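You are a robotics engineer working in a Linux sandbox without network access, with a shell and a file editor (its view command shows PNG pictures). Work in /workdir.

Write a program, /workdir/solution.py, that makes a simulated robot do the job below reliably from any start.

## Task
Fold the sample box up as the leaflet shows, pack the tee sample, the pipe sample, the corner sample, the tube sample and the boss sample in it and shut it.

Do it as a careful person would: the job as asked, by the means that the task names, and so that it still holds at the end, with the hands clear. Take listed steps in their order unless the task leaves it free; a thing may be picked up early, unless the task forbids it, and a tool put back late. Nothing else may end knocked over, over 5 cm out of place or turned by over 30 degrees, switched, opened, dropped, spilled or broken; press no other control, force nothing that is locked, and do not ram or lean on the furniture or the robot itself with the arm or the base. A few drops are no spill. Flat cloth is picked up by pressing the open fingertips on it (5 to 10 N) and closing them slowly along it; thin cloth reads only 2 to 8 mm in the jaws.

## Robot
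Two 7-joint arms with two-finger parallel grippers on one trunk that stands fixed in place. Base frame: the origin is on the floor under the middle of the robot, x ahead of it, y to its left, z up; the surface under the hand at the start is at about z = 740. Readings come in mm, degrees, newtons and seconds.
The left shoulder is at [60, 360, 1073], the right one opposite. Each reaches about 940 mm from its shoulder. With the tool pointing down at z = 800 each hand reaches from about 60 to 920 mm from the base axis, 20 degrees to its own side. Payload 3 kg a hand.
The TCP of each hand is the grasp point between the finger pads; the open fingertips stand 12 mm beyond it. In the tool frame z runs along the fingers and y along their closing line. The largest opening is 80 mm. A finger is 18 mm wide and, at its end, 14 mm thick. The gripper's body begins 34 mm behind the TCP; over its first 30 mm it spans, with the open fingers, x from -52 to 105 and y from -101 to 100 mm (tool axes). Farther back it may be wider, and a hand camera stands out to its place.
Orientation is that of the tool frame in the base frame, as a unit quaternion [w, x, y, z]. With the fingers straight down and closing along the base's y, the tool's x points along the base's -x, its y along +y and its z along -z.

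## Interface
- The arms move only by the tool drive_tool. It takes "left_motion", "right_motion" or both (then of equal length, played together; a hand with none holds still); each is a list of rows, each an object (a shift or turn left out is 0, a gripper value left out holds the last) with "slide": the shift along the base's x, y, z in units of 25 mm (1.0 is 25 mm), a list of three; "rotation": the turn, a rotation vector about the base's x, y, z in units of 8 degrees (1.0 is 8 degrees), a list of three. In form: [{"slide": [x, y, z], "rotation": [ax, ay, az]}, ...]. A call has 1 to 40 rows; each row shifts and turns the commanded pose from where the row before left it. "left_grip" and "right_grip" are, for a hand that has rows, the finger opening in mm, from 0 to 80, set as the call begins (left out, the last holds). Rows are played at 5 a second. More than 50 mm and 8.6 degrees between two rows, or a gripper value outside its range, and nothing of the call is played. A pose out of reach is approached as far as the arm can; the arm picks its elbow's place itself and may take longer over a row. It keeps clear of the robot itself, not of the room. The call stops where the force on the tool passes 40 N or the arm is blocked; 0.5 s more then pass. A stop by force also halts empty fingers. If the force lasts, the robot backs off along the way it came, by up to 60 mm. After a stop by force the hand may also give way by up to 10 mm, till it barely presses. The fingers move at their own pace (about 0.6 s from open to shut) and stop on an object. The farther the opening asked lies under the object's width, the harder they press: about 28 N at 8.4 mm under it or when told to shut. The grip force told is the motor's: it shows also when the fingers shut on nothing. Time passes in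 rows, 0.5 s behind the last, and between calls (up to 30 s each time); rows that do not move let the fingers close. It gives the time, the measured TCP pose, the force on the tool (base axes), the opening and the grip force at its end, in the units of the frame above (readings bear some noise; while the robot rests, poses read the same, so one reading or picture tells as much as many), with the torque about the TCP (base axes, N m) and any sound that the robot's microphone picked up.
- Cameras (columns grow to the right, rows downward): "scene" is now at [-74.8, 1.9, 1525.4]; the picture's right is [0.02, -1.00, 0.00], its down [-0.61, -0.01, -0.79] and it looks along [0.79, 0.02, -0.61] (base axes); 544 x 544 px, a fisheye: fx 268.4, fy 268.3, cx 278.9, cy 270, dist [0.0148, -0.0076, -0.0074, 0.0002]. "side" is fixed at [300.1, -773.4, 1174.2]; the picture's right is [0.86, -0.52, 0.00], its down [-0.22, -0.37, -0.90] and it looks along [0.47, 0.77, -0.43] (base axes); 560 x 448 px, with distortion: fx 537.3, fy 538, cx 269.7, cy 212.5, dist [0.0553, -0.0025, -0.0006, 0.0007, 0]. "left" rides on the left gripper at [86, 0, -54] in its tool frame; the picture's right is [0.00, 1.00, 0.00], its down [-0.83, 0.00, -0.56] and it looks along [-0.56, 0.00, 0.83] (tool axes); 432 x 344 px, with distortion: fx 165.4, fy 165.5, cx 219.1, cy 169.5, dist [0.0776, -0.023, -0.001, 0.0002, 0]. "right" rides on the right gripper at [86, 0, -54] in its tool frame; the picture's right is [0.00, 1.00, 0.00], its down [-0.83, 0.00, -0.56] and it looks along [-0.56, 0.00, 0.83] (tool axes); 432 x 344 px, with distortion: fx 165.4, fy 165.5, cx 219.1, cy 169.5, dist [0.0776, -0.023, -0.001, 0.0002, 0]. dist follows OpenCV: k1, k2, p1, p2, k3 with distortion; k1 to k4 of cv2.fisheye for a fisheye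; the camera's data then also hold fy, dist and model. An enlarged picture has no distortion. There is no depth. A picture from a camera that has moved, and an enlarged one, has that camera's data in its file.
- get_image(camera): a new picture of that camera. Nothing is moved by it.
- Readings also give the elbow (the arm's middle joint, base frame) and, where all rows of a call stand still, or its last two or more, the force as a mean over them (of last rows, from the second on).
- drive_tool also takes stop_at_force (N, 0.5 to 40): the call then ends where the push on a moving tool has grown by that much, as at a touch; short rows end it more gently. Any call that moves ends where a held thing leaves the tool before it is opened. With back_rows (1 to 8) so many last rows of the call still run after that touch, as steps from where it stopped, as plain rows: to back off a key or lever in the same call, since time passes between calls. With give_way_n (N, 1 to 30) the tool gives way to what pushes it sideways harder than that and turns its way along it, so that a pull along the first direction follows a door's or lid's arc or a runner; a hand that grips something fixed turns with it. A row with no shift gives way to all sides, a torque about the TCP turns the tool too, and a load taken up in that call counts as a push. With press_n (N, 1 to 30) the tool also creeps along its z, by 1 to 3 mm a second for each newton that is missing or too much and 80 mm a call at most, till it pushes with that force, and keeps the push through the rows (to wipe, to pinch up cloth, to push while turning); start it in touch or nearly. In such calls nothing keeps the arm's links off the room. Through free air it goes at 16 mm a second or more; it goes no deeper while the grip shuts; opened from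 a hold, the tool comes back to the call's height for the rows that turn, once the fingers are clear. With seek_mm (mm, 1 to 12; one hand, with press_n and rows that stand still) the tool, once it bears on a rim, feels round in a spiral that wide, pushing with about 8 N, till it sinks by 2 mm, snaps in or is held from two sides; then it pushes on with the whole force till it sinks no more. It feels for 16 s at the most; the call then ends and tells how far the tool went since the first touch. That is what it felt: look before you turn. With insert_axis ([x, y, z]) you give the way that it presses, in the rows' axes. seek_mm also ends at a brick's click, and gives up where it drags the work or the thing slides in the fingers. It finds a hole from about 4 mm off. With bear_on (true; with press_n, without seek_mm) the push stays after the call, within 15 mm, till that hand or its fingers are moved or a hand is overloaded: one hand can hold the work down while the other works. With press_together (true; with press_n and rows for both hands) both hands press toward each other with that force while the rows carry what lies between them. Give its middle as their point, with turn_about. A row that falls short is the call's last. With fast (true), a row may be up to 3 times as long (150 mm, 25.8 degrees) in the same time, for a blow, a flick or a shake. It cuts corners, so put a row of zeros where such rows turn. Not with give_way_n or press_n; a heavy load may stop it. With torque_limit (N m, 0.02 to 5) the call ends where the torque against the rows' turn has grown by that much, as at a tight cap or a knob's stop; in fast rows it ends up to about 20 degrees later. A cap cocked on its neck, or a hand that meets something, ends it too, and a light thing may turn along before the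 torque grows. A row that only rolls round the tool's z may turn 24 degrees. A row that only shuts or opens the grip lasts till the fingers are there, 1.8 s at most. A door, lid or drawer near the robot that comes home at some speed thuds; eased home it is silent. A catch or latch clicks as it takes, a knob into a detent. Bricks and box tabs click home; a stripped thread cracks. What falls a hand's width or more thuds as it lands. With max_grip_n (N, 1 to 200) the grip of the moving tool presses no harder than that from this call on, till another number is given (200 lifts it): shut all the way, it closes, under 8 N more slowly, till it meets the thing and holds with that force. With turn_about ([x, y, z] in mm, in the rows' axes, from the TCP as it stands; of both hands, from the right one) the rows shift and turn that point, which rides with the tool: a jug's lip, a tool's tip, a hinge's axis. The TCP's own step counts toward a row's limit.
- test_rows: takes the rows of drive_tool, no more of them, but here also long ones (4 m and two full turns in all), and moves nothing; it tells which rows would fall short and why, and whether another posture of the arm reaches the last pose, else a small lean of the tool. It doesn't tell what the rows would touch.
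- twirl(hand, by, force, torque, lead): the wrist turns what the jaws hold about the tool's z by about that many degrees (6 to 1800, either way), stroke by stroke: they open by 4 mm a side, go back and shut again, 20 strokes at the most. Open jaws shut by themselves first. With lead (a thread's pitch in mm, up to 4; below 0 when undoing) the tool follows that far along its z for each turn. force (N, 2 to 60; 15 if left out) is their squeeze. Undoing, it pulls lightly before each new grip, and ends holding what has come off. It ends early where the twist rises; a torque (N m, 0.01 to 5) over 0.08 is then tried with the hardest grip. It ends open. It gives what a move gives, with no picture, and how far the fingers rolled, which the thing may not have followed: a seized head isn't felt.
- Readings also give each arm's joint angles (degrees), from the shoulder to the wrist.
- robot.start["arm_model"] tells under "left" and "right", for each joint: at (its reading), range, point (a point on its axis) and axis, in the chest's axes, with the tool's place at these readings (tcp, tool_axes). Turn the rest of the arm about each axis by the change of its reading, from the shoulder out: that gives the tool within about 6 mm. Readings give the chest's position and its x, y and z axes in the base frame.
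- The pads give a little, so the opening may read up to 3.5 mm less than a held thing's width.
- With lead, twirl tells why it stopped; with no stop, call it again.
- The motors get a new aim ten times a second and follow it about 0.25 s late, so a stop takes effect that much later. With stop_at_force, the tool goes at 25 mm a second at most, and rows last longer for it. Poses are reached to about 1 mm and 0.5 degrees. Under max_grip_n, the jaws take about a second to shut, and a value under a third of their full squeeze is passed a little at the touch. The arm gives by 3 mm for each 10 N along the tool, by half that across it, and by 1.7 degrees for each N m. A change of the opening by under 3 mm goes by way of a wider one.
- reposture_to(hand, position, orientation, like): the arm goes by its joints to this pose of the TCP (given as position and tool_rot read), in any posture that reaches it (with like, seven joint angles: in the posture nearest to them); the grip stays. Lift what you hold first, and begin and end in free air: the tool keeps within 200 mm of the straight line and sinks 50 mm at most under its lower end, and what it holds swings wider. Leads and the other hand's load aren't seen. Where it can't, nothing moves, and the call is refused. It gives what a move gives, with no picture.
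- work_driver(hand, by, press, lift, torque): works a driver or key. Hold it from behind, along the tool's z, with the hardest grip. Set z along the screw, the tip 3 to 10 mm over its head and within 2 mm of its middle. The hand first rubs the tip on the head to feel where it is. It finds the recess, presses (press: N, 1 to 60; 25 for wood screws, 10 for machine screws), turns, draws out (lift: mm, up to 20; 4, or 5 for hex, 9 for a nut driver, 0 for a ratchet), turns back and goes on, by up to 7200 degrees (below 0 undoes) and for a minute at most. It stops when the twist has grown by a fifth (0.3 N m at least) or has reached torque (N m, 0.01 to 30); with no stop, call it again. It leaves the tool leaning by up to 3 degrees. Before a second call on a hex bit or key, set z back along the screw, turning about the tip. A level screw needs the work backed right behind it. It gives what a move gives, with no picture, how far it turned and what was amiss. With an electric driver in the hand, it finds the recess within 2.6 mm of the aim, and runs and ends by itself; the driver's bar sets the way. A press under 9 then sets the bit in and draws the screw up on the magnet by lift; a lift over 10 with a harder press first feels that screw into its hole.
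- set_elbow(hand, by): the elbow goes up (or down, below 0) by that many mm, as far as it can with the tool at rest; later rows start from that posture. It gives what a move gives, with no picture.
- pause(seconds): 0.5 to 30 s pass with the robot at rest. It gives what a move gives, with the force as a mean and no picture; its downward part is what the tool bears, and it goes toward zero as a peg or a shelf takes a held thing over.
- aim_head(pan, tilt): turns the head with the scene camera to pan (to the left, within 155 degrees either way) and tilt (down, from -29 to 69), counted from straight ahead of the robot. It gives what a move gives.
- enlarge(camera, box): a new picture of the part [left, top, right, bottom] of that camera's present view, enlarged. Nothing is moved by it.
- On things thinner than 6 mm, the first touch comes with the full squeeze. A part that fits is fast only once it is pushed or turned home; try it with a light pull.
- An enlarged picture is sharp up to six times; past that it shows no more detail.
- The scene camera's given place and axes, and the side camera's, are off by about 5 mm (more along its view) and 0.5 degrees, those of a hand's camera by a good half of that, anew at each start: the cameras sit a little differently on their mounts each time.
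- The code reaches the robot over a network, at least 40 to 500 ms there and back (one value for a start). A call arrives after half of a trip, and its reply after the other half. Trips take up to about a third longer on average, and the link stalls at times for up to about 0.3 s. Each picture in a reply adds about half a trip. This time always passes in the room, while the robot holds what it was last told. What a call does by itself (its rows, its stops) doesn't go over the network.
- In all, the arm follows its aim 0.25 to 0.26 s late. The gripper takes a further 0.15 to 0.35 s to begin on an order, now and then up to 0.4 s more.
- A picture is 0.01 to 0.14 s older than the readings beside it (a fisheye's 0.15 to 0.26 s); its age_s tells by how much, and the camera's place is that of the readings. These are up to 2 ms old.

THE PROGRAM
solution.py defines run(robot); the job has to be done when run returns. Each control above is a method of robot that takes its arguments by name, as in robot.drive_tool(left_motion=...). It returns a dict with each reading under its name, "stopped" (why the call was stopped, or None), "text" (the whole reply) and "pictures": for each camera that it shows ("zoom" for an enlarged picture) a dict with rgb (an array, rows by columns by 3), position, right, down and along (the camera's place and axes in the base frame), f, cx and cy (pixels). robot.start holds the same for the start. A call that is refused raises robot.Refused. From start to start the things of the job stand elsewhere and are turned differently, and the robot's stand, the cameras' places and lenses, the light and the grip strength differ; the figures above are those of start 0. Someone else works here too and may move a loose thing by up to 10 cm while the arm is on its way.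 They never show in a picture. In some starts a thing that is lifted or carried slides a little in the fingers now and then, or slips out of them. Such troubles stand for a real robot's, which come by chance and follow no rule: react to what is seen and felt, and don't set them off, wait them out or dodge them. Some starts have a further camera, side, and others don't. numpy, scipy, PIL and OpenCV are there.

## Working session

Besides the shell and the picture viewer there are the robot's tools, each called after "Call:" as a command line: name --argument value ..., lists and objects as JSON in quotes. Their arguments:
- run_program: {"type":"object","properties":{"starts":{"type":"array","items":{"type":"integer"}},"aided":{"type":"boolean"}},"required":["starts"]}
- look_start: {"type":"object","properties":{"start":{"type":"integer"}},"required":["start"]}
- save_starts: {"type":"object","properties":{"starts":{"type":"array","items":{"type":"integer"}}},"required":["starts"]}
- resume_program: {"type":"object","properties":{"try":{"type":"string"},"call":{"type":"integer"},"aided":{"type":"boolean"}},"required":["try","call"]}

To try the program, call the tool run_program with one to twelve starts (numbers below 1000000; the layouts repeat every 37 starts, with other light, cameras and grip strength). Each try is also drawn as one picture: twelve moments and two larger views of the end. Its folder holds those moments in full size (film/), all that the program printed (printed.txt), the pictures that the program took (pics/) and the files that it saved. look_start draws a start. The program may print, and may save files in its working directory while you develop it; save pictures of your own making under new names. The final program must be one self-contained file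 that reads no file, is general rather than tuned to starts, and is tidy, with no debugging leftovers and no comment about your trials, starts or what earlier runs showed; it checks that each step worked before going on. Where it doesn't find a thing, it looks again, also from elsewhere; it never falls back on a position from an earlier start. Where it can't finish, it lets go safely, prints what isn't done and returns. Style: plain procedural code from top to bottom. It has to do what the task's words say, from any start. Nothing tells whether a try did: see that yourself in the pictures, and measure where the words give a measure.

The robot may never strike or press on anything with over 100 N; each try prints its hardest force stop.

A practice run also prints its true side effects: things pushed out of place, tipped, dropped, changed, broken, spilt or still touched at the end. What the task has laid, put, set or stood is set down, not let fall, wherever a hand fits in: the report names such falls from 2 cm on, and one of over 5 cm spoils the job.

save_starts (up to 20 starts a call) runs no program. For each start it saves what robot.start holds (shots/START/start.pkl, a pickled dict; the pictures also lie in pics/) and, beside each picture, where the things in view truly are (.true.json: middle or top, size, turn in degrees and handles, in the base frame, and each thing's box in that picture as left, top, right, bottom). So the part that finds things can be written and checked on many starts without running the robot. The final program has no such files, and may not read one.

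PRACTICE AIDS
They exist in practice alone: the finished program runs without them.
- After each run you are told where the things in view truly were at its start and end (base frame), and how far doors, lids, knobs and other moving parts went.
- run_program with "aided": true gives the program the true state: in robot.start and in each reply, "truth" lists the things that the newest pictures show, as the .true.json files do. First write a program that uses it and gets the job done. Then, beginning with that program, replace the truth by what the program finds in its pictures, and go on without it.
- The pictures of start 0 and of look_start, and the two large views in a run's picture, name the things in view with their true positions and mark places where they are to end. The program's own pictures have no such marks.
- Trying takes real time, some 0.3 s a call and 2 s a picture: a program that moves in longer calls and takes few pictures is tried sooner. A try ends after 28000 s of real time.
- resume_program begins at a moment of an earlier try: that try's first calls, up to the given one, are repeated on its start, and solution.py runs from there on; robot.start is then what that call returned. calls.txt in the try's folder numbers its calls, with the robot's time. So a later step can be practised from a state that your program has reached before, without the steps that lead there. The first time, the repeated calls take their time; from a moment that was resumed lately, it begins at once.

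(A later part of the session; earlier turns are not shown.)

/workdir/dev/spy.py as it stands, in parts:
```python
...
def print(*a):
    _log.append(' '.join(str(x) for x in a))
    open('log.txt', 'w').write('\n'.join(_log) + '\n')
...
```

Call:
run_program --starts '[17,3,26,1,7,6]' --aided true

```text
start 17: the program ran to its end; ended at 1551 s after 734 calls; force stops 0; side effects: none; picture: runs/048_start17/film.png
truly, at the start (base frame, mm): sample box middle [707.0, -117.0, 741.0], turned 172.0 degrees; tee sample middle [773.0, 227.0, 755.0], turned 0.0 degrees; sample box inside top [707.0, -118.0, 743.0], turned 172.0 degrees; pipe sample middle [550.0, 197.0, 755.0], turned 164.0 degrees; corner sample middle [566.0, 82.0, 755.0], turned 87.0 degrees; tube sample middle [635.0, 238.0, 755.0], turned 126.0 degrees; boss sample middle [895.0, 109.0, 754.0], turned -42.0 degrees; sample box lid middle [677.0, -324.0, 741.0], turned to 0.0 degrees (shut 90.0, open 0.0); sample box right lid wing middle [571.0, -312.0, 741.0], turned to 0.0 degrees (shut 90.0, open 0.0); sample box back wall middle [692.0, -223.0, 741.0], turned to -0.0 degrees (shut 90.0, open 0.0); sample box right back ear middle [576.0, -206.0, 741.0], turned to 0.0 degrees (shut 90.0, open 0.0); sample box lid flap middle [663.0, -420.0, 741.0], turned to 0.0 degrees (shut 90.0, open 0.0); sample box left lid wing middle [782.0, -342.0, 741.0], turned to 0.0 degrees (shut 90.0, open 0.0); sample box right side middle [591.0, -100.0, 741.0], turned to 0.0 degrees (shut 90.0, open 0.0); sample box left back ear middle [808.0, -239.0, 741.0], turned to 0.0 degrees (shut 90.0, open 0.0); sample box left side middle [823.0, -133.0, 741.0], turned to 0.0 degrees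 (shut 90.0, open 0.0)
truly, at the end (base frame, mm): sample box middle [604.0, 18.0, 741.0], turned -179.0 degrees; tee sample middle [551.0, 47.0, 758.0], turned 91.0 degrees; sample box inside top [604.0, 16.0, 743.0], turned -179.0 degrees; pipe sample middle [634.0, -11.0, 758.0], turned 154.0 degrees; corner sample middle [666.0, 47.0, 758.0], turned 91.0 degrees; tube sample middle [573.0, -13.0, 758.0], turned 90.0 degrees; boss sample middle [598.0, 48.0, 757.0], turned 1.0 degrees
truly, parts that move: sample box lid turns from 90 (shut) to 0 (open) degrees: 0 at the start, -47.7 to 3.6 on the way, -27.1 at the end; sample box right lid wing turns from 90 (shut) to 0 (open) degrees: 0 at the start, 0 to 156.7 on the way, 91.2 at the end; sample box back wall turns from 90 (shut) to 0 (open) degrees: -0 at the start, -1.1 to 21.1 on the way, 18.1 at the end; sample box right back ear turns from 90 (shut) to 0 (open) degrees: 0 at the start, -13.5 to 155.3 on the way, 90 at the end; sample box lid flap turns from 90 (shut) to 0 (open) degrees: 0 at the start, 0 to 102.6 on the way, 6.4 at the end; sample box left lid wing turns from 90 (shut) to 0 (open) degrees: 0 at the start, 0 to 164.9 on the way, 90 at the end; sample box right side turns from 90 (shut) to 0 (open) degrees: 0 at the start, 0 to 141.1 on the way, 88.6 at the end; sample box left back ear turns from 90 (shut) to 0 (open) degrees: 0 at the start, -22.2 to 154.7 on the way, 89.8 at the end

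start 3: the program ran to its end; ended at 866 s after 318 calls; force stops 3, the hardest at 46 N; side effects: none; picture: runs/048_start3/film.png
truly, at the start (base frame, mm): sample box middle [625.0, -304.0, 741.0], turned -179.0 degrees; tee sample middle [511.0, 68.0, 755.0], turned -11.0 degrees; sample box inside top [625.0, -306.0, 743.0], turned -179.0 degrees; pipe sample middle [721.0, 168.0, 755.0], turned -43.0 degrees; corner sample middle [592.0, 18.0, 755.0], turned -5.0 degrees; tube sample middle [435.0, 1.0, 755.0], turned -98.0 degrees; boss sample middle [642.0, 137.0, 754.0], turned -4.0 degrees; sample box right side middle [508.0, -306.0, 741.0], turned to 0.0 degrees (shut 90.0, open 0.0); sample box right front ear middle [507.0, -199.0, 741.0], turned to -0.0 degrees (shut 90.0, open 0.0); sample box front wall middle [624.0, -197.0, 741.0], turned to -0.0 degrees (shut 90.0, open 0.0); sample box wall top middle [623.0, -168.0, 741.0], turned to -0.0 degrees (shut 90.0, open 0.0); sample box inner wall middle [623.0, -140.0, 741.0], turned to -0.0 degrees (shut 90.0, open 0.0); sample box right back ear middle [510.0, -413.0, 741.0], turned to 0.0 degrees (shut 90.0, open 0.0); sample box back wall middle [627.0, -412.0, 741.0], turned to -0.0 degrees (shut 90.0, open 0.0); sample box left side middle [743.0, -302.0, 741.0], turned to 0.0 degrees (shut 90.0, open 0.0); sample box left front ear middle [741.0, -195.0, 741.0], turned to -0.0 degrees (shut 90.0, open 0.0)
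truly, at the end (base frame, mm): sample box middle [504.0, -120.0, 742.0], turned 179.0 degrees; tee sample middle [485.0, 278.0, 755.0], turned 90.0 degrees; sample box inside top [504.0, -121.0, 743.0], turned 179.0 degrees; pipe sample middle [721.0, 168.0, 755.0], turned -43.0 degrees; corner sample middle [722.0, 28.0, 755.0], turned 90.0 degrees; tube sample middle [719.0, 245.0, 755.0], turned -90.0 degrees; boss sample middle [555.0, 274.0, 754.0], turned 1.0 degrees; sample box inner wall middle [506.0, -24.0, 797.0], turned to 71.6 degrees (shut 90.0, open 0.0); sample box right back ear middle [436.0, -196.0, 771.0], turned to 90.3 degrees (shut 90.0, open 0.0); sample box left back ear middle [569.0, -199.0, 770.0], turned to 90.0 degrees (shut 90.0, open 0.0); sample box right side middle [409.0, -118.0, 767.0], turned to 81.9 degrees (shut 90.0, open 0.0); sample box left side middle [599.0, -121.0, 767.0], turned to 83.6 degrees (shut 90.0, open 0.0); sample box right front ear middle [440.0, -40.0, 771.0], turned to 90.5 degrees (shut 90.0, open 0.0); sample box left front ear middle [571.0, -41.0, 770.0], turned to 87.3 degrees (shut 90.0, open 0.0); sample box wall top middle [507.0, -2.0, 782.0], turned to 34.4 degrees (shut 90.0, open 0.0); sample box front wall middle [506.0, -20.0, 760.0], turned to 46.3 degrees (shut 90.0, open 0.0)
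truly, parts that move: sample box right side turns from 90 (shut) to 0 (open) degrees: 0 at the start, 0 to 140.3 on the way, 81.9 at the end; sample box right front ear turns from 90 (shut) to 0 (open) degrees: -0 at the start, -11.8 to 154 on the way, 90.5 at the end; sample box front wall turns from 90 (shut) to 0 (open) degrees: -0 at the start, -1.8 to 91.2 on the way, 46.3 at the end; sample box wall top turns from 90 (shut) to 0 (open) degrees: -0 at the start, -0.2 to 61.4 on the way, 34.4 at the end; sample box inner wall turns from 90 (shut) to 0 (open) degrees: -0 at the start, -0 to 121.5 on the way, 71.6 at the end; sample box right back ear turns from 90 (shut) to 0 (open) degrees: 0 at the start, -11.8 to 155.3 on the way, 90.3 at the end; sample box back wall turns from 90 (shut) to 0 (open) degrees: -0 at the start, -0.3 to 9.3 on the way, -0 at the end; sample box left side turns from 90 (shut) to 0 (open) degrees: 0 at the start, 0 to 143.1 on the way, 83.6 at the end

start 26: the program ran to its end; ended at 354 s after 175 calls; force stops 0; side effects: none; picture: runs/048_start26/film.png
truly, at the start (base frame, mm): sample box middle [644.0, -242.0, 741.0], turned -159.0 degrees; tee sample middle [399.0, 79.0, 755.0], turned 74.0 degrees; sample box inside top [645.0, -244.0, 743.0], turned -159.0 degrees; pipe sample middle [522.0, 0.0, 755.0], turned 111.0 degrees; corner sample middle [558.0, 133.0, 755.0], turned -50.0 degrees; tube sample middle [406.0, -49.0, 755.0], turned -28.0 degrees; boss sample middle [653.0, -4.0, 754.0], turned 111.0 degrees; sample box right side middle [535.0, -284.0, 741.0], turned to 0.0 degrees (shut 90.0, open 0.0); sample box right back ear middle [573.0, -384.0, 741.0], turned to 0.0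 degrees (shut 90.0, open 0.0); sample box back wall middle [682.0, -342.0, 741.0], turned to -0.0 degrees (shut 90.0, open 0.0); sample box right front ear middle [496.0, -184.0, 741.0], turned to -0.0 degrees (shut 90.0, open 0.0); sample box front wall middle [606.0, -142.0, 741.0], turned to -0.0 degrees (shut 90.0, open 0.0); sample box wall top middle [595.0, -115.0, 741.0], turned to -0.0 degrees (shut 90.0, open 0.0); sample box right lid wing middle [620.0, -479.0, 741.0], turned to 0.0 degrees (shut 90.0, open 0.0); sample box inner wall middle [585.0, -89.0, 741.0], turned to -0.0 degrees (shut 90.0, open 0.0); sample box left side middle [754.0, -200.0, 741.0], turned to 0.0 degrees (shut 90.0, open 0.0)
truly, at the end (base frame, mm): sample box middle [448.0, -197.0, 741.0], turned -154.0 degrees; tee sample middle [554.0, 274.0, 755.0], turned 90.0 degrees; sample box inside top [449.0, -199.0, 743.0], turned -154.0 degrees; pipe sample middle [668.0, 122.0, 755.0], turned 173.0 degrees; corner sample middle [666.0, 202.0, 755.0], turned -90.0 degrees; tube sample middle [766.0, 145.0, 755.0], turned 90.0 degrees; boss sample middle [706.0, 56.0, 754.0], turned -180.0 degrees; sample box back wall middle [496.0, -294.0, 741.0], turned to 0.0 degrees (shut 90.0, open 0.0); sample box right side middle [343.0, -250.0, 742.0], turned to 0.3 degrees (shut 90.0, open 0.0); sample box front wall middle [400.0, -101.0, 742.0], turned to 0.0 degrees (shut 90.0, open 0.0); sample box left side middle [553.0, -145.0, 742.0], turned to 0.2 degrees (shut 90.0, open 0.0); sample box right back ear middle [391.0, -345.0, 742.0], turned to 0.2 degrees (shut 90.0, open 0.0); sample box wall top middle [387.0, -75.0, 742.0], turned to 0.0 degrees (shut 90.0, open 0.0);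 sample box left back ear middle [600.0, -241.0, 742.0], turned to 0.2 degrees (shut 90.0, open 0.0); sample box right front ear middle [295.0, -153.0, 742.0], turned to 0.0 degrees (shut 90.0, open 0.0); sample box left front ear middle [505.0, -49.0, 742.0], turned to 0.1 degrees (shut 90.0, open 0.0)
truly, parts that move: sample box right side turns from 90 (shut) to 0 (open) degrees: 0 at the start, 0 to 0.3 on the way, 0.3 at the end; sample box right back ear turns from 90 (shut) to 0 (open) degrees: 0 at the start, 0 to 0.2 on the way, 0.2 at the end; sample box back wall turns from 90 (shut) to 0 (open) degrees: -0 at the start, -0 to -0 on the way, 0 at the end; sample box right front ear turns from 90 (shut) to 0 (open) degrees: -0 at the start, -0 to -0 on the way, 0 at the end; sample box front wall turns from 90 (shut) to 0 (open) degrees: -0 at the start, -0 to -0 on the way, 0 at the end; sample box wall top turns from 90 (shut) to 0 (open) degrees: -0 at the start, -0 to -0 on the way, 0 at the end; sample box right lid wing turns from 90 (shut) to 0 (open) degrees: 0 at the start, 0 to 0.1 on the way, 0.1 at the end; sample box inner wall turns from 90 (shut) to 0 (open) degrees: -0 at the start, -0 to -0 on the way, -0 at the end

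start 1: the program ran to its end; ended at 371 s after 187 calls; force stops 0; side effects: none; picture: runs/048_start1/film.png
truly, at the start (base frame, mm): sample box middle [530.0, -255.0, 741.0], turned -150.0 degrees; tee sample middle [543.0, 31.0, 755.0], turned 95.0 degrees; sample box inside top [530.0, -257.0, 743.0], turned -150.0 degrees; pipe sample middle [542.0, 239.0, 755.0], turned -90.0 degrees; corner sample middle [421.0, 83.0, 755.0], turned 9.0 degrees; tube sample middle [744.0, -72.0, 755.0], turned -19.0 degrees; boss sample middle [622.0, 95.0, 754.0], turned 119.0 degrees; sample box back wall middle [583.0, -348.0, 741.0], turned to -0.0 degrees (shut 90.0, open 0.0); sample box right back ear middle [481.0, -406.0, 741.0], turned to 0.0 degrees (shut 90.0, open 0.0); sample box lid middle [633.0, -437.0, 741.0], turned to 0.0 degrees (shut 90.0, open 0.0); sample box right side middle [428.0, -313.0, 741.0], turned to 0.0 degrees (shut 90.0, open 0.0); sample box right lid wing middle [542.0, -492.0, 741.0], turned to 0.0 degrees (shut 90.0, open 0.0); sample box left back ear middle [684.0, -290.0, 741.0], turned to 0.0 degrees (shut 90.0, open 0.0); sample box left lid wing middle [728.0, -387.0, 741.0], turned to 0.0 degrees (shut 90.0, open 0.0); sample box left side middle [631.0, -197.0, 741.0], turned to 0.0 degrees (shut 90.0, open 0.0); sample box lid flap middle [682.0, -521.0, 741.0], turned to 0.0 degrees (shut 90.0, open 0.0)
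truly, at the end (base frame, mm): sample box middle [445.0, -199.0, 741.0], turned -149.0 degrees; tee sample middle [670.0, 176.0, 755.0], turned 90.0 degrees; sample box inside top [446.0, -201.0, 743.0], turned -149.0 degrees; pipe sample middle [669.0, 94.0, 755.0], turned -80.0 degrees; corner sample middle [760.0, 119.0, 755.0], turned 90.0 degrees; tube sample middle [716.0, 27.0, 755.0], turned -13.0 degrees; boss sample middle [671.0, -58.0, 754.0], turned 180.0 degrees; sample box back wall middle [500.0, -291.0, 741.0], turned to -0.0 degrees (shut 90.0, open 0.0); sample box right side middle [344.0, -259.0, 742.0], turned to 0.1 degrees (shut 90.0, open 0.0); sample box front wall middle [390.0, -107.0, 742.0], turned to 0.0 degrees (shut 90.0, open 0.0); sample box left side middle [545.0, -139.0, 742.0], turned to 0.1 degrees (shut 90.0, open 0.0); sample box right back ear middle [399.0, -351.0, 742.0], turned to 0.2 degrees (shut 90.0, open 0.0); sample box wall top middle [375.0, -82.0, 742.0], turned to -0.0 degrees (shut 90.0, open 0.0); sample box left back ear middle [600.0, -231.0, 742.0], turned to 0.2 degrees (shut 90.0, open 0.0); sample box right front ear middle [289.0, -167.0, 742.0], turned to 0.0 degrees (shut 90.0, open 0.0); sample box left front ear middle [490.0, -47.0, 742.0], turned to 0.0 degrees (shut 90.0, open 0.0)
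truly, parts that move: sample box back wall turns from 90 (shut) to 0 (open) degrees: -0 at the start, -0 to -0 on the way, -0 at the end; sample box right back ear turns from 90 (shut) to 0 (open) degrees: 0 at the start, 0 to 0.2 on the way, 0.2 at the end; sample box lid turns from 90 (shut) to 0 (open) degrees: 0 at the start, 0 to 0 on the way, 0 at the end; sample box right side turns from 90 (shut) to 0 (open) degrees: 0 at the start, 0 to 0.1 on the way, 0.1 at the end; sample box right lid wing turns from 90 (shut) to 0 (open) degrees: 0 at the start, 0 to 0 on the way, 0 at the end; sample box left back ear turns from 90 (shut) to 0 (open) degrees: 0 at the start, 0 to 0.2 on the way, 0.2 at the end; sample box left lid wing turns from 90 (shut) to 0 (open) degrees: 0 at the start, 0 to 0 on the way, 0 at the end; sample box left side turns from 90 (shut) to 0 (open) degrees: 0 at the start, 0 to 0.1 on the way, 0.1 at the end

start 7: the program ran to its end; ended at 1179 s after 501 calls; force stops 0; side effects: none; picture: runs/048_start7/film.png
truly, at the start (base frame, mm): sample box middle [716.0, -190.0, 741.0], turned 160.0 degrees; tee sample middle [683.0, 40.0, 755.0], turned -8.0 degrees; sample box inside top [715.0, -192.0, 743.0], turned 160.0 degrees; pipe sample middle [817.0, 3.0, 755.0], turned -165.0 degrees; corner sample middle [828.0, 136.0, 755.0], turned 167.0 degrees; tube sample middle [630.0, 150.0, 755.0], turned 68.0 degrees; boss sample middle [741.0, 129.0, 754.0], turned 73.0 degrees; sample box right back ear middle [570.0, -251.0, 741.0], turned to 0.0 degrees (shut 90.0, open 0.0); sample box right side middle [605.0, -151.0, 741.0], turned to 0.0 degrees (shut 90.0, open 0.0); sample box right front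 ear middle [642.0, -50.0, 741.0], turned to -0.0 degrees (shut 90.0, open 0.0); sample box right lid wing middle [544.0, -354.0, 741.0], turned to 0.0 degrees (shut 90.0, open 0.0); sample box back wall middle [680.0, -291.0, 741.0], turned to -0.0 degrees (shut 90.0, open 0.0); sample box inner wall middle [771.0, -35.0, 741.0], turned to -0.0 degrees (shut 90.0, open 0.0); sample box wall top middle [762.0, -62.0, 741.0], turned to -0.0 degrees (shut 90.0, open 0.0); sample box lid middle [645.0, -387.0, 741.0], turned to 0.0 degrees (shut 90.0, open 0.0); sample box front wall middle [752.0, -89.0, 741.0], turned to -0.0 degrees (shut 90.0, open 0.0)
truly, at the end (base frame, mm): sample box middle [603.0, 21.0, 741.0], turned -179.0 degrees
truly, parts that move: sample box right back ear turns from 90 (shut) to 0 (open) degrees: 0 at the start, -18.6 to 155.2 on the way, 89.7 at the end; sample box right side turns from 90 (shut) to 0 (open) degrees: 0 at the start, 0 to 142.9 on the way, 89.2 at the end; sample box right front ear turns from 90 (shut) to 0 (open) degrees: -0 at the start, -18.6 to 155.6 on the way, 89.6 at the end; sample box right lid wing turns from 90 (shut) to 0 (open) degrees: 0 at the start, 0 to 156.6 on the way, 90.4 at the end; sample box back wall turns from 90 (shut) to 0 (open) degrees: -0 at the start, -1.5 to 90.5 on the way, 87.5 at the end; sample box inner wall turns from 90 (shut) to 0 (open) degrees: -0 at the start, -0 to 108.4 on the way, 100.6 at the end; sample box wall top turns from 90 (shut) to 0 (open) degrees: -0 at the start, -0.2 to 88.4 on the way, 78.4 at the end; sample box lid turns from 90 (shut) to 0 (open) degrees: 0 at the start, -3.3 to 92.2 on the way, 92.2 at the end

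start 6: the program ran to its end; ended at 1482 s after 629 calls; force stops 0; side effects: none; picture: runs/048_start6/film.png
truly, at the start (base frame, mm): sample box middle [601.0, -142.0, 741.0], turned -25.0 degrees; tee sample middle [468.0, 93.0, 755.0], turned 7.0 degrees; sample box inside top [602.0, -141.0, 743.0], turned -25.0 degrees; pipe sample middle [606.0, 371.0, 755.0], turned -121.0 degrees; corner sample middle [540.0, 196.0, 755.0], turned 118.0 degrees; tube sample middle [458.0, 171.0, 755.0], turned -4.0 degrees; boss sample middle [605.0, 212.0, 754.0], turned -172.0 degrees; sample box left side middle [495.0, -93.0, 741.0], turned to 0.0 degrees (shut 90.0, open 0.0); sample box left back ear middle [541.0, 4.0, 741.0], turned to 0.0 degrees (shut 90.0, open 0.0); sample box left front ear middle [450.0, -190.0, 741.0], turned to -0.0 degrees (shut 90.0, open 0.0); sample box back wall middle [647.0, -45.0, 741.0], turned to 0.0 degrees (shut 90.0, open 0.0); sample box front wall middle [556.0, -240.0, 741.0], turned to 0.0 degrees (shut 90.0, open 0.0); sample box wall top middle [544.0, -266.0, 741.0], turned to -0.0 degrees (shut 90.0, open 0.0); sample box inner wall middle [531.0, -291.0, 741.0], turned to -0.0 degrees (shut 90.0, open 0.0); sample box left lid wing middle [595.0, 95.0, 741.0], turned to 0.0 degrees (shut 90.0, open 0.0); sample box right side middle [708.0, -192.0, 741.0], turned to 0.0 degrees (shut 90.0, open 0.0)
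truly, at the end (base frame, mm): sample box middle [501.0, 16.0, 741.0], turned -179.0 degrees; tee sample middle [450.0, 40.0, 758.0], turned 91.0 degrees; sample box inside top [501.0, 14.0, 743.0], turned -179.0 degrees; pipe sample middle [530.0, -22.0, 758.0], turned -158.0 degrees; corner sample middle [564.0, 43.0, 758.0], turned 91.0 degrees; tube sample middle [467.0, -12.0, 758.0], turned 90.0 degrees; boss sample middle [495.0, 43.0, 757.0], turned 180.0 degrees; sample box lid flap middle [504.0, -284.0, 748.0], turned to 25.9 degrees (shut 90.0, open 0.0); sample box right lid wing middle [417.0, -195.0, 771.0], turned to 91.2 degrees (shut 90.0, open 0.0)
truly, parts that move: sample box left side turns from 90 (shut) to 0 (open) degrees: 0 at the start, 0 to 143.8 on the way, 89.9 at the end; sample box left back ear turns from 90 (shut) to 0 (open) degrees: 0 at the start, -21 to 154.1 on the way, 89.7 at the end; sample box left front ear turns from 90 (shut) to 0 (open) degrees: -0 at the start, -21 to 155 on the way, 89.6 at the end; sample box back wall turns from 90 (shut) to 0 (open) degrees: 0 at the start, -0.6 to 29 on the way, 24.9 at the end; sample box front wall turns from 90 (shut) to 0 (open) degrees: 0 at the start, -2.5 to 91.2 on the way, 89.6 at the end; sample box wall top turns from 90 (shut) to 0 (open) degrees: -0 at the start, -0 to 87.5 on the way, 76.5 at the end; sample box inner wall turns from 90 (shut) to 0 (open) degrees: -0 at the start, -0 to 109.5 on the way, 102.4 at the end; sample box left lid wing turns from 90 (shut) to 0 (open) degrees: 0 at the start, 0 to 165.3 on the way, 90 at the end
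```

```bash
cd /workdir && ./brief.sh 048 | cut -c1-1500; for s in 17 7; do echo T$s; sed -n '/shut_lid/,$p' runs/048_start$s/trace.txt | head -24; done
```

```text
=== 048_start1
 | blank@1: | room@13: ut ut <making room: the left jaws read 0.3 mm> <[84] drive_tool left [-56. -44. 113. 137.  36.  41. -90.]> <[88] drive_tool left [ -98.  -31.  144.  141.   54.   22. -173.]> ut <making room: a sample is not to be seen> | first side up@122: ns=0/0 fs=0/0; <[147] left hand (row 6: the arm would meet the robot's body; short by 21.0 mm and 3.0 degrees)> <folding the first side up: the left hand fell short> ns=0/0 fs=0/0; <[157] left hand (row 1: the arm would meet the robot's body; short by 39.0 mm and 6.0 degrees)> <folding the first side up: the left hand fell short> ns=0/0 fs=0/0; <[167] left hand (row 1: the arm would meet the robot's body; short by 37.0 mm and 6.0 degrees)> <folding the first side up: the left hand fell short> ns=0/0 fs=0/0; <[177] left hand (row 1: the arm would meet the robot's body; short by 39.0 mm and 6.0 degrees)> <folding the first side up: the left hand fell short> ns=0/0 fs=0/0; <Not done: folding the first side up, and the steps after it.> <t=371>
=== 048_start17
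 | blank@1: | room@13: ut ut | first side up@107: ns=0/0 fs=0/0; <folding the first side up: the right hand fell short> ns=0/0 fs=0/0; <[126] drive_tool left [-60. -52. 104. 134.  81.  45. -15.]> ut ns=81/82 fs=0/0; | second side up@139: ns=81/82 fs=0/0; s0.66 ns=81/82 fs=83/83; | back ears in@173: s0.69 nbe=0/-1 fbe=0/-8; nbe=90/91 fbe=90/90; | front ears in@202: nfe=0/-1 ffe=0/-8; nfe=90/91 ffe=90/90; | front wall@230: <locking the front wall: the tabs did not click in> s0.64 f=0/90 r=0/75 i=0/104; <locking the front wall: the tabs did not click in> s0.61 f=0/90 r=0/80 i=0/99; <[319] heard: click, click> | samples@329: A0 A1362 A3119 ut A4284 A6430 ut A8113 | flap@460: f=0/0; f=55/55; | far wing@485: fw=0/0; fw=96/97; | near wing@510: nw=0/0; nw=91/91; | lid@530: <[530] shut False ns=88 fs=90 nbe=90 fbe=90 nfe=90 ffe=90 f=90 r=79 i=100 f=55 fw=96 nw=91 || fw=90 iw=101 lbe=90 lfe=90 ls=90 rbe=90 rfe=90 rs=89 wt=78> ut <[580] shut False ns=88 fs=90 nbe=90 fbe=90 nfe=90 ffe=90 f=90 r=79 i=100 f=55 fw=96 nw=91 b=3 ||> <[627] drive_tool left [-152.   67.  122.  158.  -52.   80.  -81.]> ut <[630] shut False ns=88 fs=90 nbe=90 fbe=90 nfe=90 ffe=90 f=90 r=79 i=100 f=55 fw=96 nw=91 b=3 ||> <[677] drive_tool left [-152.   66.  122.  158.  -52.   79.  -81.]> ut ut <[681] shut False ns=88 fs=90 nbe=90 fbe=90 nfe=90 ffe=90 f=90 r=79 i=100 f=55 fw=96 nw=91 b=3 ||> <[728] drive_tool left [-152.   67.  122.  158.  -52.   79.  -82.]> ut <[731] shut False ns=88 fs=90 nbe=90 fbe=90 nfe=90 ffe
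=== 048_start26
 | blank@1: | room@13: ut ut ut <[84] drive_tool left [ -46.  -57.  107.  137.   53.   50. -100.]> ut | first side up@100: ns=0/0 fs=0/0; <[135] left hand (row 6: the arm would meet the robot's body; short by 12.0 mm and 2.0 degrees)> <folding the first side up: the left hand fell short> ns=0/0 fs=0/0; <[145] left hand (row 1: the arm would meet the robot's body; short by 40.0 mm and 6.0 degrees)> <folding the first side up: the left hand fell short> ns=0/0 fs=0/0; <[155] left hand (row 1: the arm would meet the robot's body; short by 39.0 mm and 6.0 degrees)> <folding the first side up: the left hand fell short> ns=0/0 fs=0/0; <[165] left hand (row 1: the arm would meet the robot's body; short by 41.0 mm and 6.0 degrees)> <folding the first side up: the left hand fell short> ns=0/0 fs=0/0; <Not done: folding the first side up, and the steps after it.> <t=353>
=== 048_start3
 | blank@1: ut | room@14: ut ut <[68] drive_tool left [ -52.  -52.  114.  133.   51.   35. -127.]> ut | first side up@84: ns=0/0 fs=0/0; <[110] drive_tool left [-41. -60. 103. 132.  80.  48.  15.]> ut ns=81/81 fs=0/0; | second side up@123: ns=81/81 fs=0/0; s0.68 ns=81/81 fs=83/83; | back ears in@157: s0.69 nbe=0/-1 fbe=0/-7; nbe=90/91 fbe=90/91; | front ears in@185: nfe=0/-1 ffe=0/-7; nfe=90/90 ffe=90/91; | front wall@213: <locking the front wall: the tabs did not click in> s0.63 f=0/52 r=0/34 i=0/72; <[261] stopped in row 10 (left hand): the force on the tool passed its limit at 45 N (the readings are from after the stop); the commanded pose is now the measured one> <locking the front wall: stopped in row 10 (left hand): the force on the tool passed its limit at 45 N (the readings are from after the stop); the commanded pose is now th> s0.61 f=0/50 r=0/34 i=0/72; <[283] stopped in row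 10 (left hand): the force on the tool passed its limit at 46 N (the readings are from after the stop); the commanded pose is now the measured one> <locking the front wall: stopped in row 10 (left hand): the force on the tool passed its limit at 46 N (the readings are from after the stop); the commanded pose is now th> s0.65 f=0/49 r=0/34 i=0/72; <[305] stopped in row 11 (left hand): the force on the tool passed its limit at 45 N (the readings are from after the stop); the commanded pose is now the measured one> <locking the front wall: stopped in row 11 (left hand): the force on the tool passed
=== 048_start6
 | blank@1: ut | room@14: <[53] drive_tool left [-81. -30. 129. 133.   9.  35. -73.]> ut | first side up@69: ns=0/0 fs=0/0; ns=0/0 fs=83/83; | second side up@107: ns=0/0 fs=83/83; s0.68; s0.69 ns=81/82 fs=83/83; | back ears in@144: s0.68 nbe=0/-1 fbe=0/-8; nbe=90/91 fbe=90/90; | front ears in@173: nfe=0/-1 ffe=0/-8; nfe=90/91 ffe=90/91; | front wall@202: <[221] heard: click, click> | samples@230: A0 ut A1944 ut A3478 A5171 A6723 A7953 | flap@358: f=0/0; f=53/53; | far wing@383: fw=0/0; fw=97/97; | near wing@408: nw=0/0; nw=91/91; | lid@426: <[426] shut False ns=88 fs=90 nbe=90 fbe=90 nfe=90 ffe=90 f=90 r=79 i=100 f=53 fw=97 nw=91 || fw=90 iw=100 lbe=90 lfe=90 ls=90 rbe=90 rfe=90 rs=89 wt=79> <[475] shut False ns=88 fs=90 nbe=90 fbe=90 nfe=90 ffe=90 f=90 r=79 i=100 f=53 fw=97 nw=91 || lf=53 rlw=91> <[500] drive_tool left [-85.  44.  78. 148. -28.  29. -74.]> <[522] drive_tool left [-152.   67.  122.  158.  -52.   80.  -81.]> ut <[525] shut False ns=88 fs=90 nbe=90 fbe=90 nfe=90 ffe=90 f=90 r=79 i=100 f=53 fw=97 nw=91 || lf=32 rlw=91> <[550] drive_tool left [-87.  52.  78. 147. -40.  33. -65.]> <[572] drive_tool left [-151.   69.  121.  158.  -54.   81.  -80.]> ut <[575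] shut False ns=88 fs=90 nbe=90 fbe=90 nfe=90 ffe=90 f=90 r=79 i=100 f=53 fw=97 nw=91 || lf=28 rlw=91> <[600] drive_tool left [-87.  51.  78. 147. -40.  32. -65.]> <[622] drive_tool left [-151.   69.  121.  158.  -54.   81.  -80.]> ut ut <[626] shut False ns=88 fs=90 nbe=90 fbe=90 nfe=90 ffe=90 f=90 r=79 i=100 f=
=== 048_start7
 | blank@1: ut | room@14: | first side up@103: ns=0/0 fs=0/0; <folding the first side up: the right hand fell short> ns=0/0 fs=0/0; ns=83/83 fs=0/0; | second side up@134: ns=82/83 fs=0/0; s0.61 ns=83/83 fs=83/83; | back ears in@169: s0.63 nbe=0/-6 fbe=0/-6; nbe=90/91 fbe=90/91; | front ears in@198: nfe=0/-6 ffe=0/-6; nfe=90/91 ffe=90/91; | front wall@226: <[245] heard: click, click> | samples@254: A0 A1674 ut A3123 ut A4720 A6765 A8498 | flap@382: f=0/0; f=57/57; | far wing@407: fw=0/0; fw=97/97; | near wing@432: nw=0/0; nw=90/91; | lid@451: <[451] shut False ns=88 fs=90 nbe=90 fbe=90 nfe=90 ffe=90 f=90 r=79 i=100 f=56 fw=98 nw=90 || fw=90 iw=100 lbe=91 lfe=90 ls=90 rbe=90 rfe=90 rs=89 wt=79> <[500] shut True ns=88 fs=90 nbe=90 fbe=90 nfe=90 ffe=90 f=90 r=79 i=100 f=56 fw=98 nw=90 b=86 l=91 ||> <The box is folded, packed and shut.> <t=1177>
T17
## shut_lid
[532] r[  87. -233.  100.] F[1. 1. 0.] w44 | llw=97 lf=55 rlw=91 box[ 2. -1.  1.] t0
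[534] l[ 1. 78. 20.] F[ 0. -1. -0.] w30 | llw=97 lf=55 box[ 2. -1.  1.] t0
[536] l[ 0. 79. 22.] F[-1.  1.  0.] w9 | llw=97 lf=55 box[ 2.  0. -0.] t0
[538] r[  87. -233.   24.] F[-0.  0.  0.] w44 | llw=97 lf=55 box[2. 0. 1.] t0
[540] r[  87. -233.   23.] F[ 1. -1. -0.] w2 | llw=90 lf=55 box[ 1.  0. -0.] t0
[542] r[  87. -174.  123.] F[-0. -2. -0.] w3 | llw=90 l=4 lf=55 box[ 1.  1. -0.] t0
[544] r[  88. -215.   75.] F[ 2. -4.  0.] w3 | llw=90 l=1 lf=55 box[ 1.  1. -0.] t0
[546] r[  87. -215.   74.] F[ 0. -1.  0.] w44 | llw=90 lf=55 box[ 1.  0. -0.] t0
[548] r[  87. -214.  170.] F[-1. -1. -0.] w44 | llw=90 lf=55 box[ 1.  0. -0.] t0
[550] r[   2. -314.    9.] F[  1. -11.   4.] w0 | l=-48 lf=24 rlw=91 box[ 2.  5. -0.] t0
[552] r[ -0. -91. 185.] F[-0.  0. -0.] w0 | bw=16 box[ 2.  0. -0.] t0
[554] l[ 0. 79. 22.] F[-1.  0.  1.] w30 | bw=16 box[2. 0. 1.] t0
[556] l[ -0. 261. 130.] F[-0.  1. -0.] w30 | bw=16 l=-21 rlw=91 box[2. 0. 1.] t0
[558] r[  1.  -4. 153.] F[1. 0. 1.] w0 | bw=16 box[2. 0. 1.] t0
[560] r[  1. -39. 134.] F[-1.  0.  0.] w80 | bw=16 box[2. 0. 1.] t0
[562] r[  0. -53.  60.] F[0. 0. 1.] w80 | bw=16 box[2. 0. 1.] t0
[564] l[  0. 106. 118.] F[-0. -0. -1.] w0 | bw=16 box[2. 0. 1.] t0
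[566] l[ 0. 72. 75.] F[ 0. -1.  0.] w0 | bw=16 box[2. 0. 1.] t0
[568] l[ 0. 79. 61.] F[ 1. -1. -1.] w0 r[  1. -49.  50.] F[ 1. -0.  0.] w80 | bw=16 box[2. 0. 1.] t0
[570] l[  1. 260. 130.] F[-0. -0.  0.] w0 | bw=16 box[2. 0. 1.] t0
[572] r[ -0. -47.  35.] F[-0.  0. -1.] w80 | bw=16 box[2. 0. 1.] t0
[574] r[ -0. -52.  47.] F[ 1. -0.  0.] w80 | bw=16 box[2. 0. 1.] t0
[576] r[  1. -51. 201.] F[0. 0. 0.] w80 | bw=16 box[2. 0. 1.] t0
T7
## shut_lid
[453] r[  87. -233.   99.] F[0. 0. 0.] w44 | llw=97 lf=56 rlw=91 box[ 1. -1. -0.] t0
[455] l[ 1. 79. 22.] F[-0. -0.  1.] w30 | llw=97 lf=56 box[ 1. -1. -0.] t0
[457] l[ 1. 79. 22.] F[-0.  1.  0.] w9 | llw=97 lf=56 box[-0. -0. -0.] t0
[459] r[  87. -233.   24.] F[1. 0. 0.] w44 | llw=97 lf=56 box[-0. -0. -0.] t0
[461] r[  87. -233.   24.] F[-0.  0.  0.] w3 | llw=90 lf=56 box[ 1. -0.  1.] t0
[463] r[  87. -173.  123.] F[ 0. -3. -1.] w3 | llw=90 l=4 lf=56 box[ 1. -0. -0.] t0
[465] r[  88. -215.   74.] F[ 1. -2.  0.] w3 | llw=90 l=2 lf=56 box[ 1. -0.  1.] t0
[467] r[  88. -215.   74.] F[1. 0. 0.] w44 | llw=90 lf=56 box[ 1. -0.  1.] t0
[469] r[  87. -216.  170.] F[ 0.  0. -1.] w44 | llw=90 lf=56 box[ 1. -0.  1.] t0
[471] r[   0. -310.    6.] F[ 1.  0. -0.] w0 | llw=90 l=-3 lf=57 box[ 1. -0. -0.] t0
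[473] r[  1. -92. 185.] F[-0. -1.  0.] w0 | llw=90 l=10 lf=46 rlw=91 box[ 1. -0.  1.] t0
[475] l[ 1. 78. 22.] F[ 0. -1. -1.] w30 | llw=90 l=10 lf=46 rlw=91 box[ 1. -0.  1.] t0
[477] l[  2. 259. 129.] F[-1.  1.  0.] w30 | bw=85 llw=90 l=8 lf=46 rlw=91 box[ 1. -0.  1.] t0
[479] r[  1.  -5. 152.] F[ 0. -1.  1.] w0 | bw=90 llw=90 l=40 lf=46 rlw=91 box[ 1. -0.  1.] t0
[481] r[  1. -40. 133.] F[0. 0. 2.] w80 | bw=90 llw=90 l=40 lf=46 rlw=91 box[ 1. -0.  1.] t0
[483] r[ -1. -54.  60.] F[ 0. -1.  1.] w80 | bw=90 llw=90 l=67 rlw=91 box[ 1. -0.  1.] t0
[485] l[ -1. 106. 119.] F[-1.  0.  1.] w0 | bw=90 llw=90 l=67 lf=46 rlw=91 box[ 1. -0.  1.] t0
[487] l[ 0. 73. 77.] F[ 0.  3. -0.] w0 | bw=87 l=71 lf=100 box[ 1. -0.  1.] t0
[489] l[ 0. 79. 60.] F[ 0. -1.  0.] w0 r[  0. -51.  51.] F[-1. -0.  4.] w80 | bw=86 l=80 lf=92 box[ 1. -0.  1.] t0
[491] l[  0. 260. 130.] F[-1.  0.  0.] w0 | bw=86 llw=90 l=80 lf=92 rlw=91 box[ 1. -0.  1.] t0
[493] r[  1. -49.  34.] F[ 1. -3.  1.] w80 | bw=88 llw=90 l=92 lf=88 rlw=90 box[1. 1. 1.] t0
[495] r[  1. -51.  45.] F[ 0. -0. -0.] w80 | bw=88 llw=90 l=92 lf=88 rlw=90 box[1. 1. 1.] t0
[497] r[  1. -52. 200.] F[ 0. -1.  0.] w80 | bw=88 llw=90 l=92 rlw=90 box[1. 1. 1.] t0
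```

```bash
cd /workdir && for s in 17 3 7; do echo T$s; awk '/## front_wall/{n++} /## shut/{exit} n<=2' runs/048_start$s/trace.txt | awk '/## front/{k=0} {k++} k==1||k>9' | cut -c1-150; done; sed -n '/first side/,/second side/p' runs/048_start7/log.txt | cut -c1-200;  sed -n '/making room/,/first side/p' runs/048_start1/log.txt | cut -c1-200
```

```text
T17
## front_wall
## front_wall
T3
T7
## front_wall
## folding the first side up call 103 t=202
   [107] box [ 716. -190.  -20.] err [-0.4  0.2  0.3] 0.86 ns=0/0 fs=0/0
folding the first side up: the right hand fell short
   [119] box [ 606. -187.  -15.] err [0.1 0.3 0.2] 0.81 ns=0/0 fs=0/0
   [134] box [ 608. -188.  -15.] err [-0.7  0.2 -0.3] 0.76 ns=83/83 fs=0/0
## folding the second side up call 134 t=287
## making room call 13 t=27
   [15] reposture_to right [ -24.  -38.  -10.  163.   -8.   55. -118.]
   [17] scan tube[754. -74.]e11 boss[604.  94.]e18 tee[528.  28.]e15 pipe[538. 240.]e4 corner[408.  80.]e13 5
   [23] inspect tube is tube err [-1.6  0.5] 1 tilt 0
   [36] scan tube[726.  26.]e11 boss[604.  94.]e18 tee[528.  28.]e15 pipe[530. 240.]e12 corner[408.  80.]e13 5
   [42] inspect boss is boss err [-2.  1.] 0 tilt 0
   [54] reposture_to left [ -26.  -38.   -8.  163.   -6.   55. -118.]
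   [56] scan tube[726.  26.]e11 boss[654. -56.]e17 tee[528.  28.]e15 pipe[528. 238.]e14 corner[408.  80.]e13 5
   [59] inspect tee is tee err [-2.2  1.8] -0 tilt 0
making room: the left jaws read 0.3 mm
   [67] scan tube[726.  26.]e11 boss[654. -56.]e17 tee[516.  90.]e15 pipe[532. 240.]e10 corner[408.  80.]e13 5
   [70] inspect pipe is pipe err [-1.6 -2.7] 0 tilt 0
   [83] scan tube[726.  26.]e11 boss[656. -56.]e15 pipe[652.  96.]e17 tee[516.  90.]e15 corner[408.  80.]e13 5
   [84] drive_tool left [-56. -44. 113. 137.  36.  41. -90.]
   [86] inspect corner is corner err [-0.8  1. ] -0 tilt 0
   [88] drive_tool left [ -98.  -31.  144.  141.   54.   22. -173.]
   [98] reposture_to left [ -26.  -37.   -9.  162.   -6.   55. -119.]
   [100] scan tube[726.  26.]e11 boss[656. -56.]e15 pipe[652.  96.]e17 tee[516.  90.]e15 4
making room: a sample is not to be seen
   [106] scan tube[726.  26.]e11 boss[654. -56.]e17 pipe[652.  96.]e17 tee[516.  90.]e15 4
   [109] inspect tee is tee err [-2.5  0.1] -0 tilt 0
   [122] scan tube[726.  26.]e11 boss[656. -56.]e15 pipe[652.  96.]e17 tee[652. 174.]e18 4
## folding the first side up call 122 t=228awk: fatal: cannot open file `runs/048_start3/trace.txt' for reading: No such file or directory
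```

```bash
cd /workdir && ls runs/048_start1/p01[02]*; python3 - <<'E'
from PIL import Image
import glob
fs=['runs/048_start1/p0100_scenez.png','runs/048_start1/p0122_scenez.png']+sorted(glob.glob('runs/048_start17/p02[5-6]*right.png'))[:2]
print(fs)
ims=[Image.open(f).convert('RGB') for f in fs]
W=Image.new('RGB',(1400,1100))
for k,i in enumerate(ims):
    s=min(700/i.size[0],550/i.size[1]); i=i.resize((int(i.size[0]*s),int(i.size[1]*s)))
    W.paste(i,((k%2)*700,(k//2)*550))
W.save('pics/s.png')
E
```

```text
runs/048_start1/p0100_scenez.pkl
runs/048_start1/p0100_scenez.png
runs/048_start1/p0105_scene.pkl
runs/048_start1/p0105_scene.png
runs/048_start1/p0106_scenez.pkl
runs/048_start1/p0106_scenez.png
runs/048_start1/p0108_left.pkl
runs/048_start1/p0108_left.png
runs/048_start1/p0109_leftz.pkl
runs/048_start1/p0109_leftz.png
runs/048_start1/p0121_scene.pkl
runs/048_start1/p0121_scene.png
runs/048_start1/p0122_scenez.pkl
runs/048_start1/p0122_scenez.png
runs/048_start1/p0124_right.pkl
runs/048_start1/p0124_right.png
runs/048_start1/p0126_right.pkl
runs/048_start1/p0126_right.png
['runs/048_start1/p0100_scenez.png', 'runs/048_start1/p0122_scenez.png']
```

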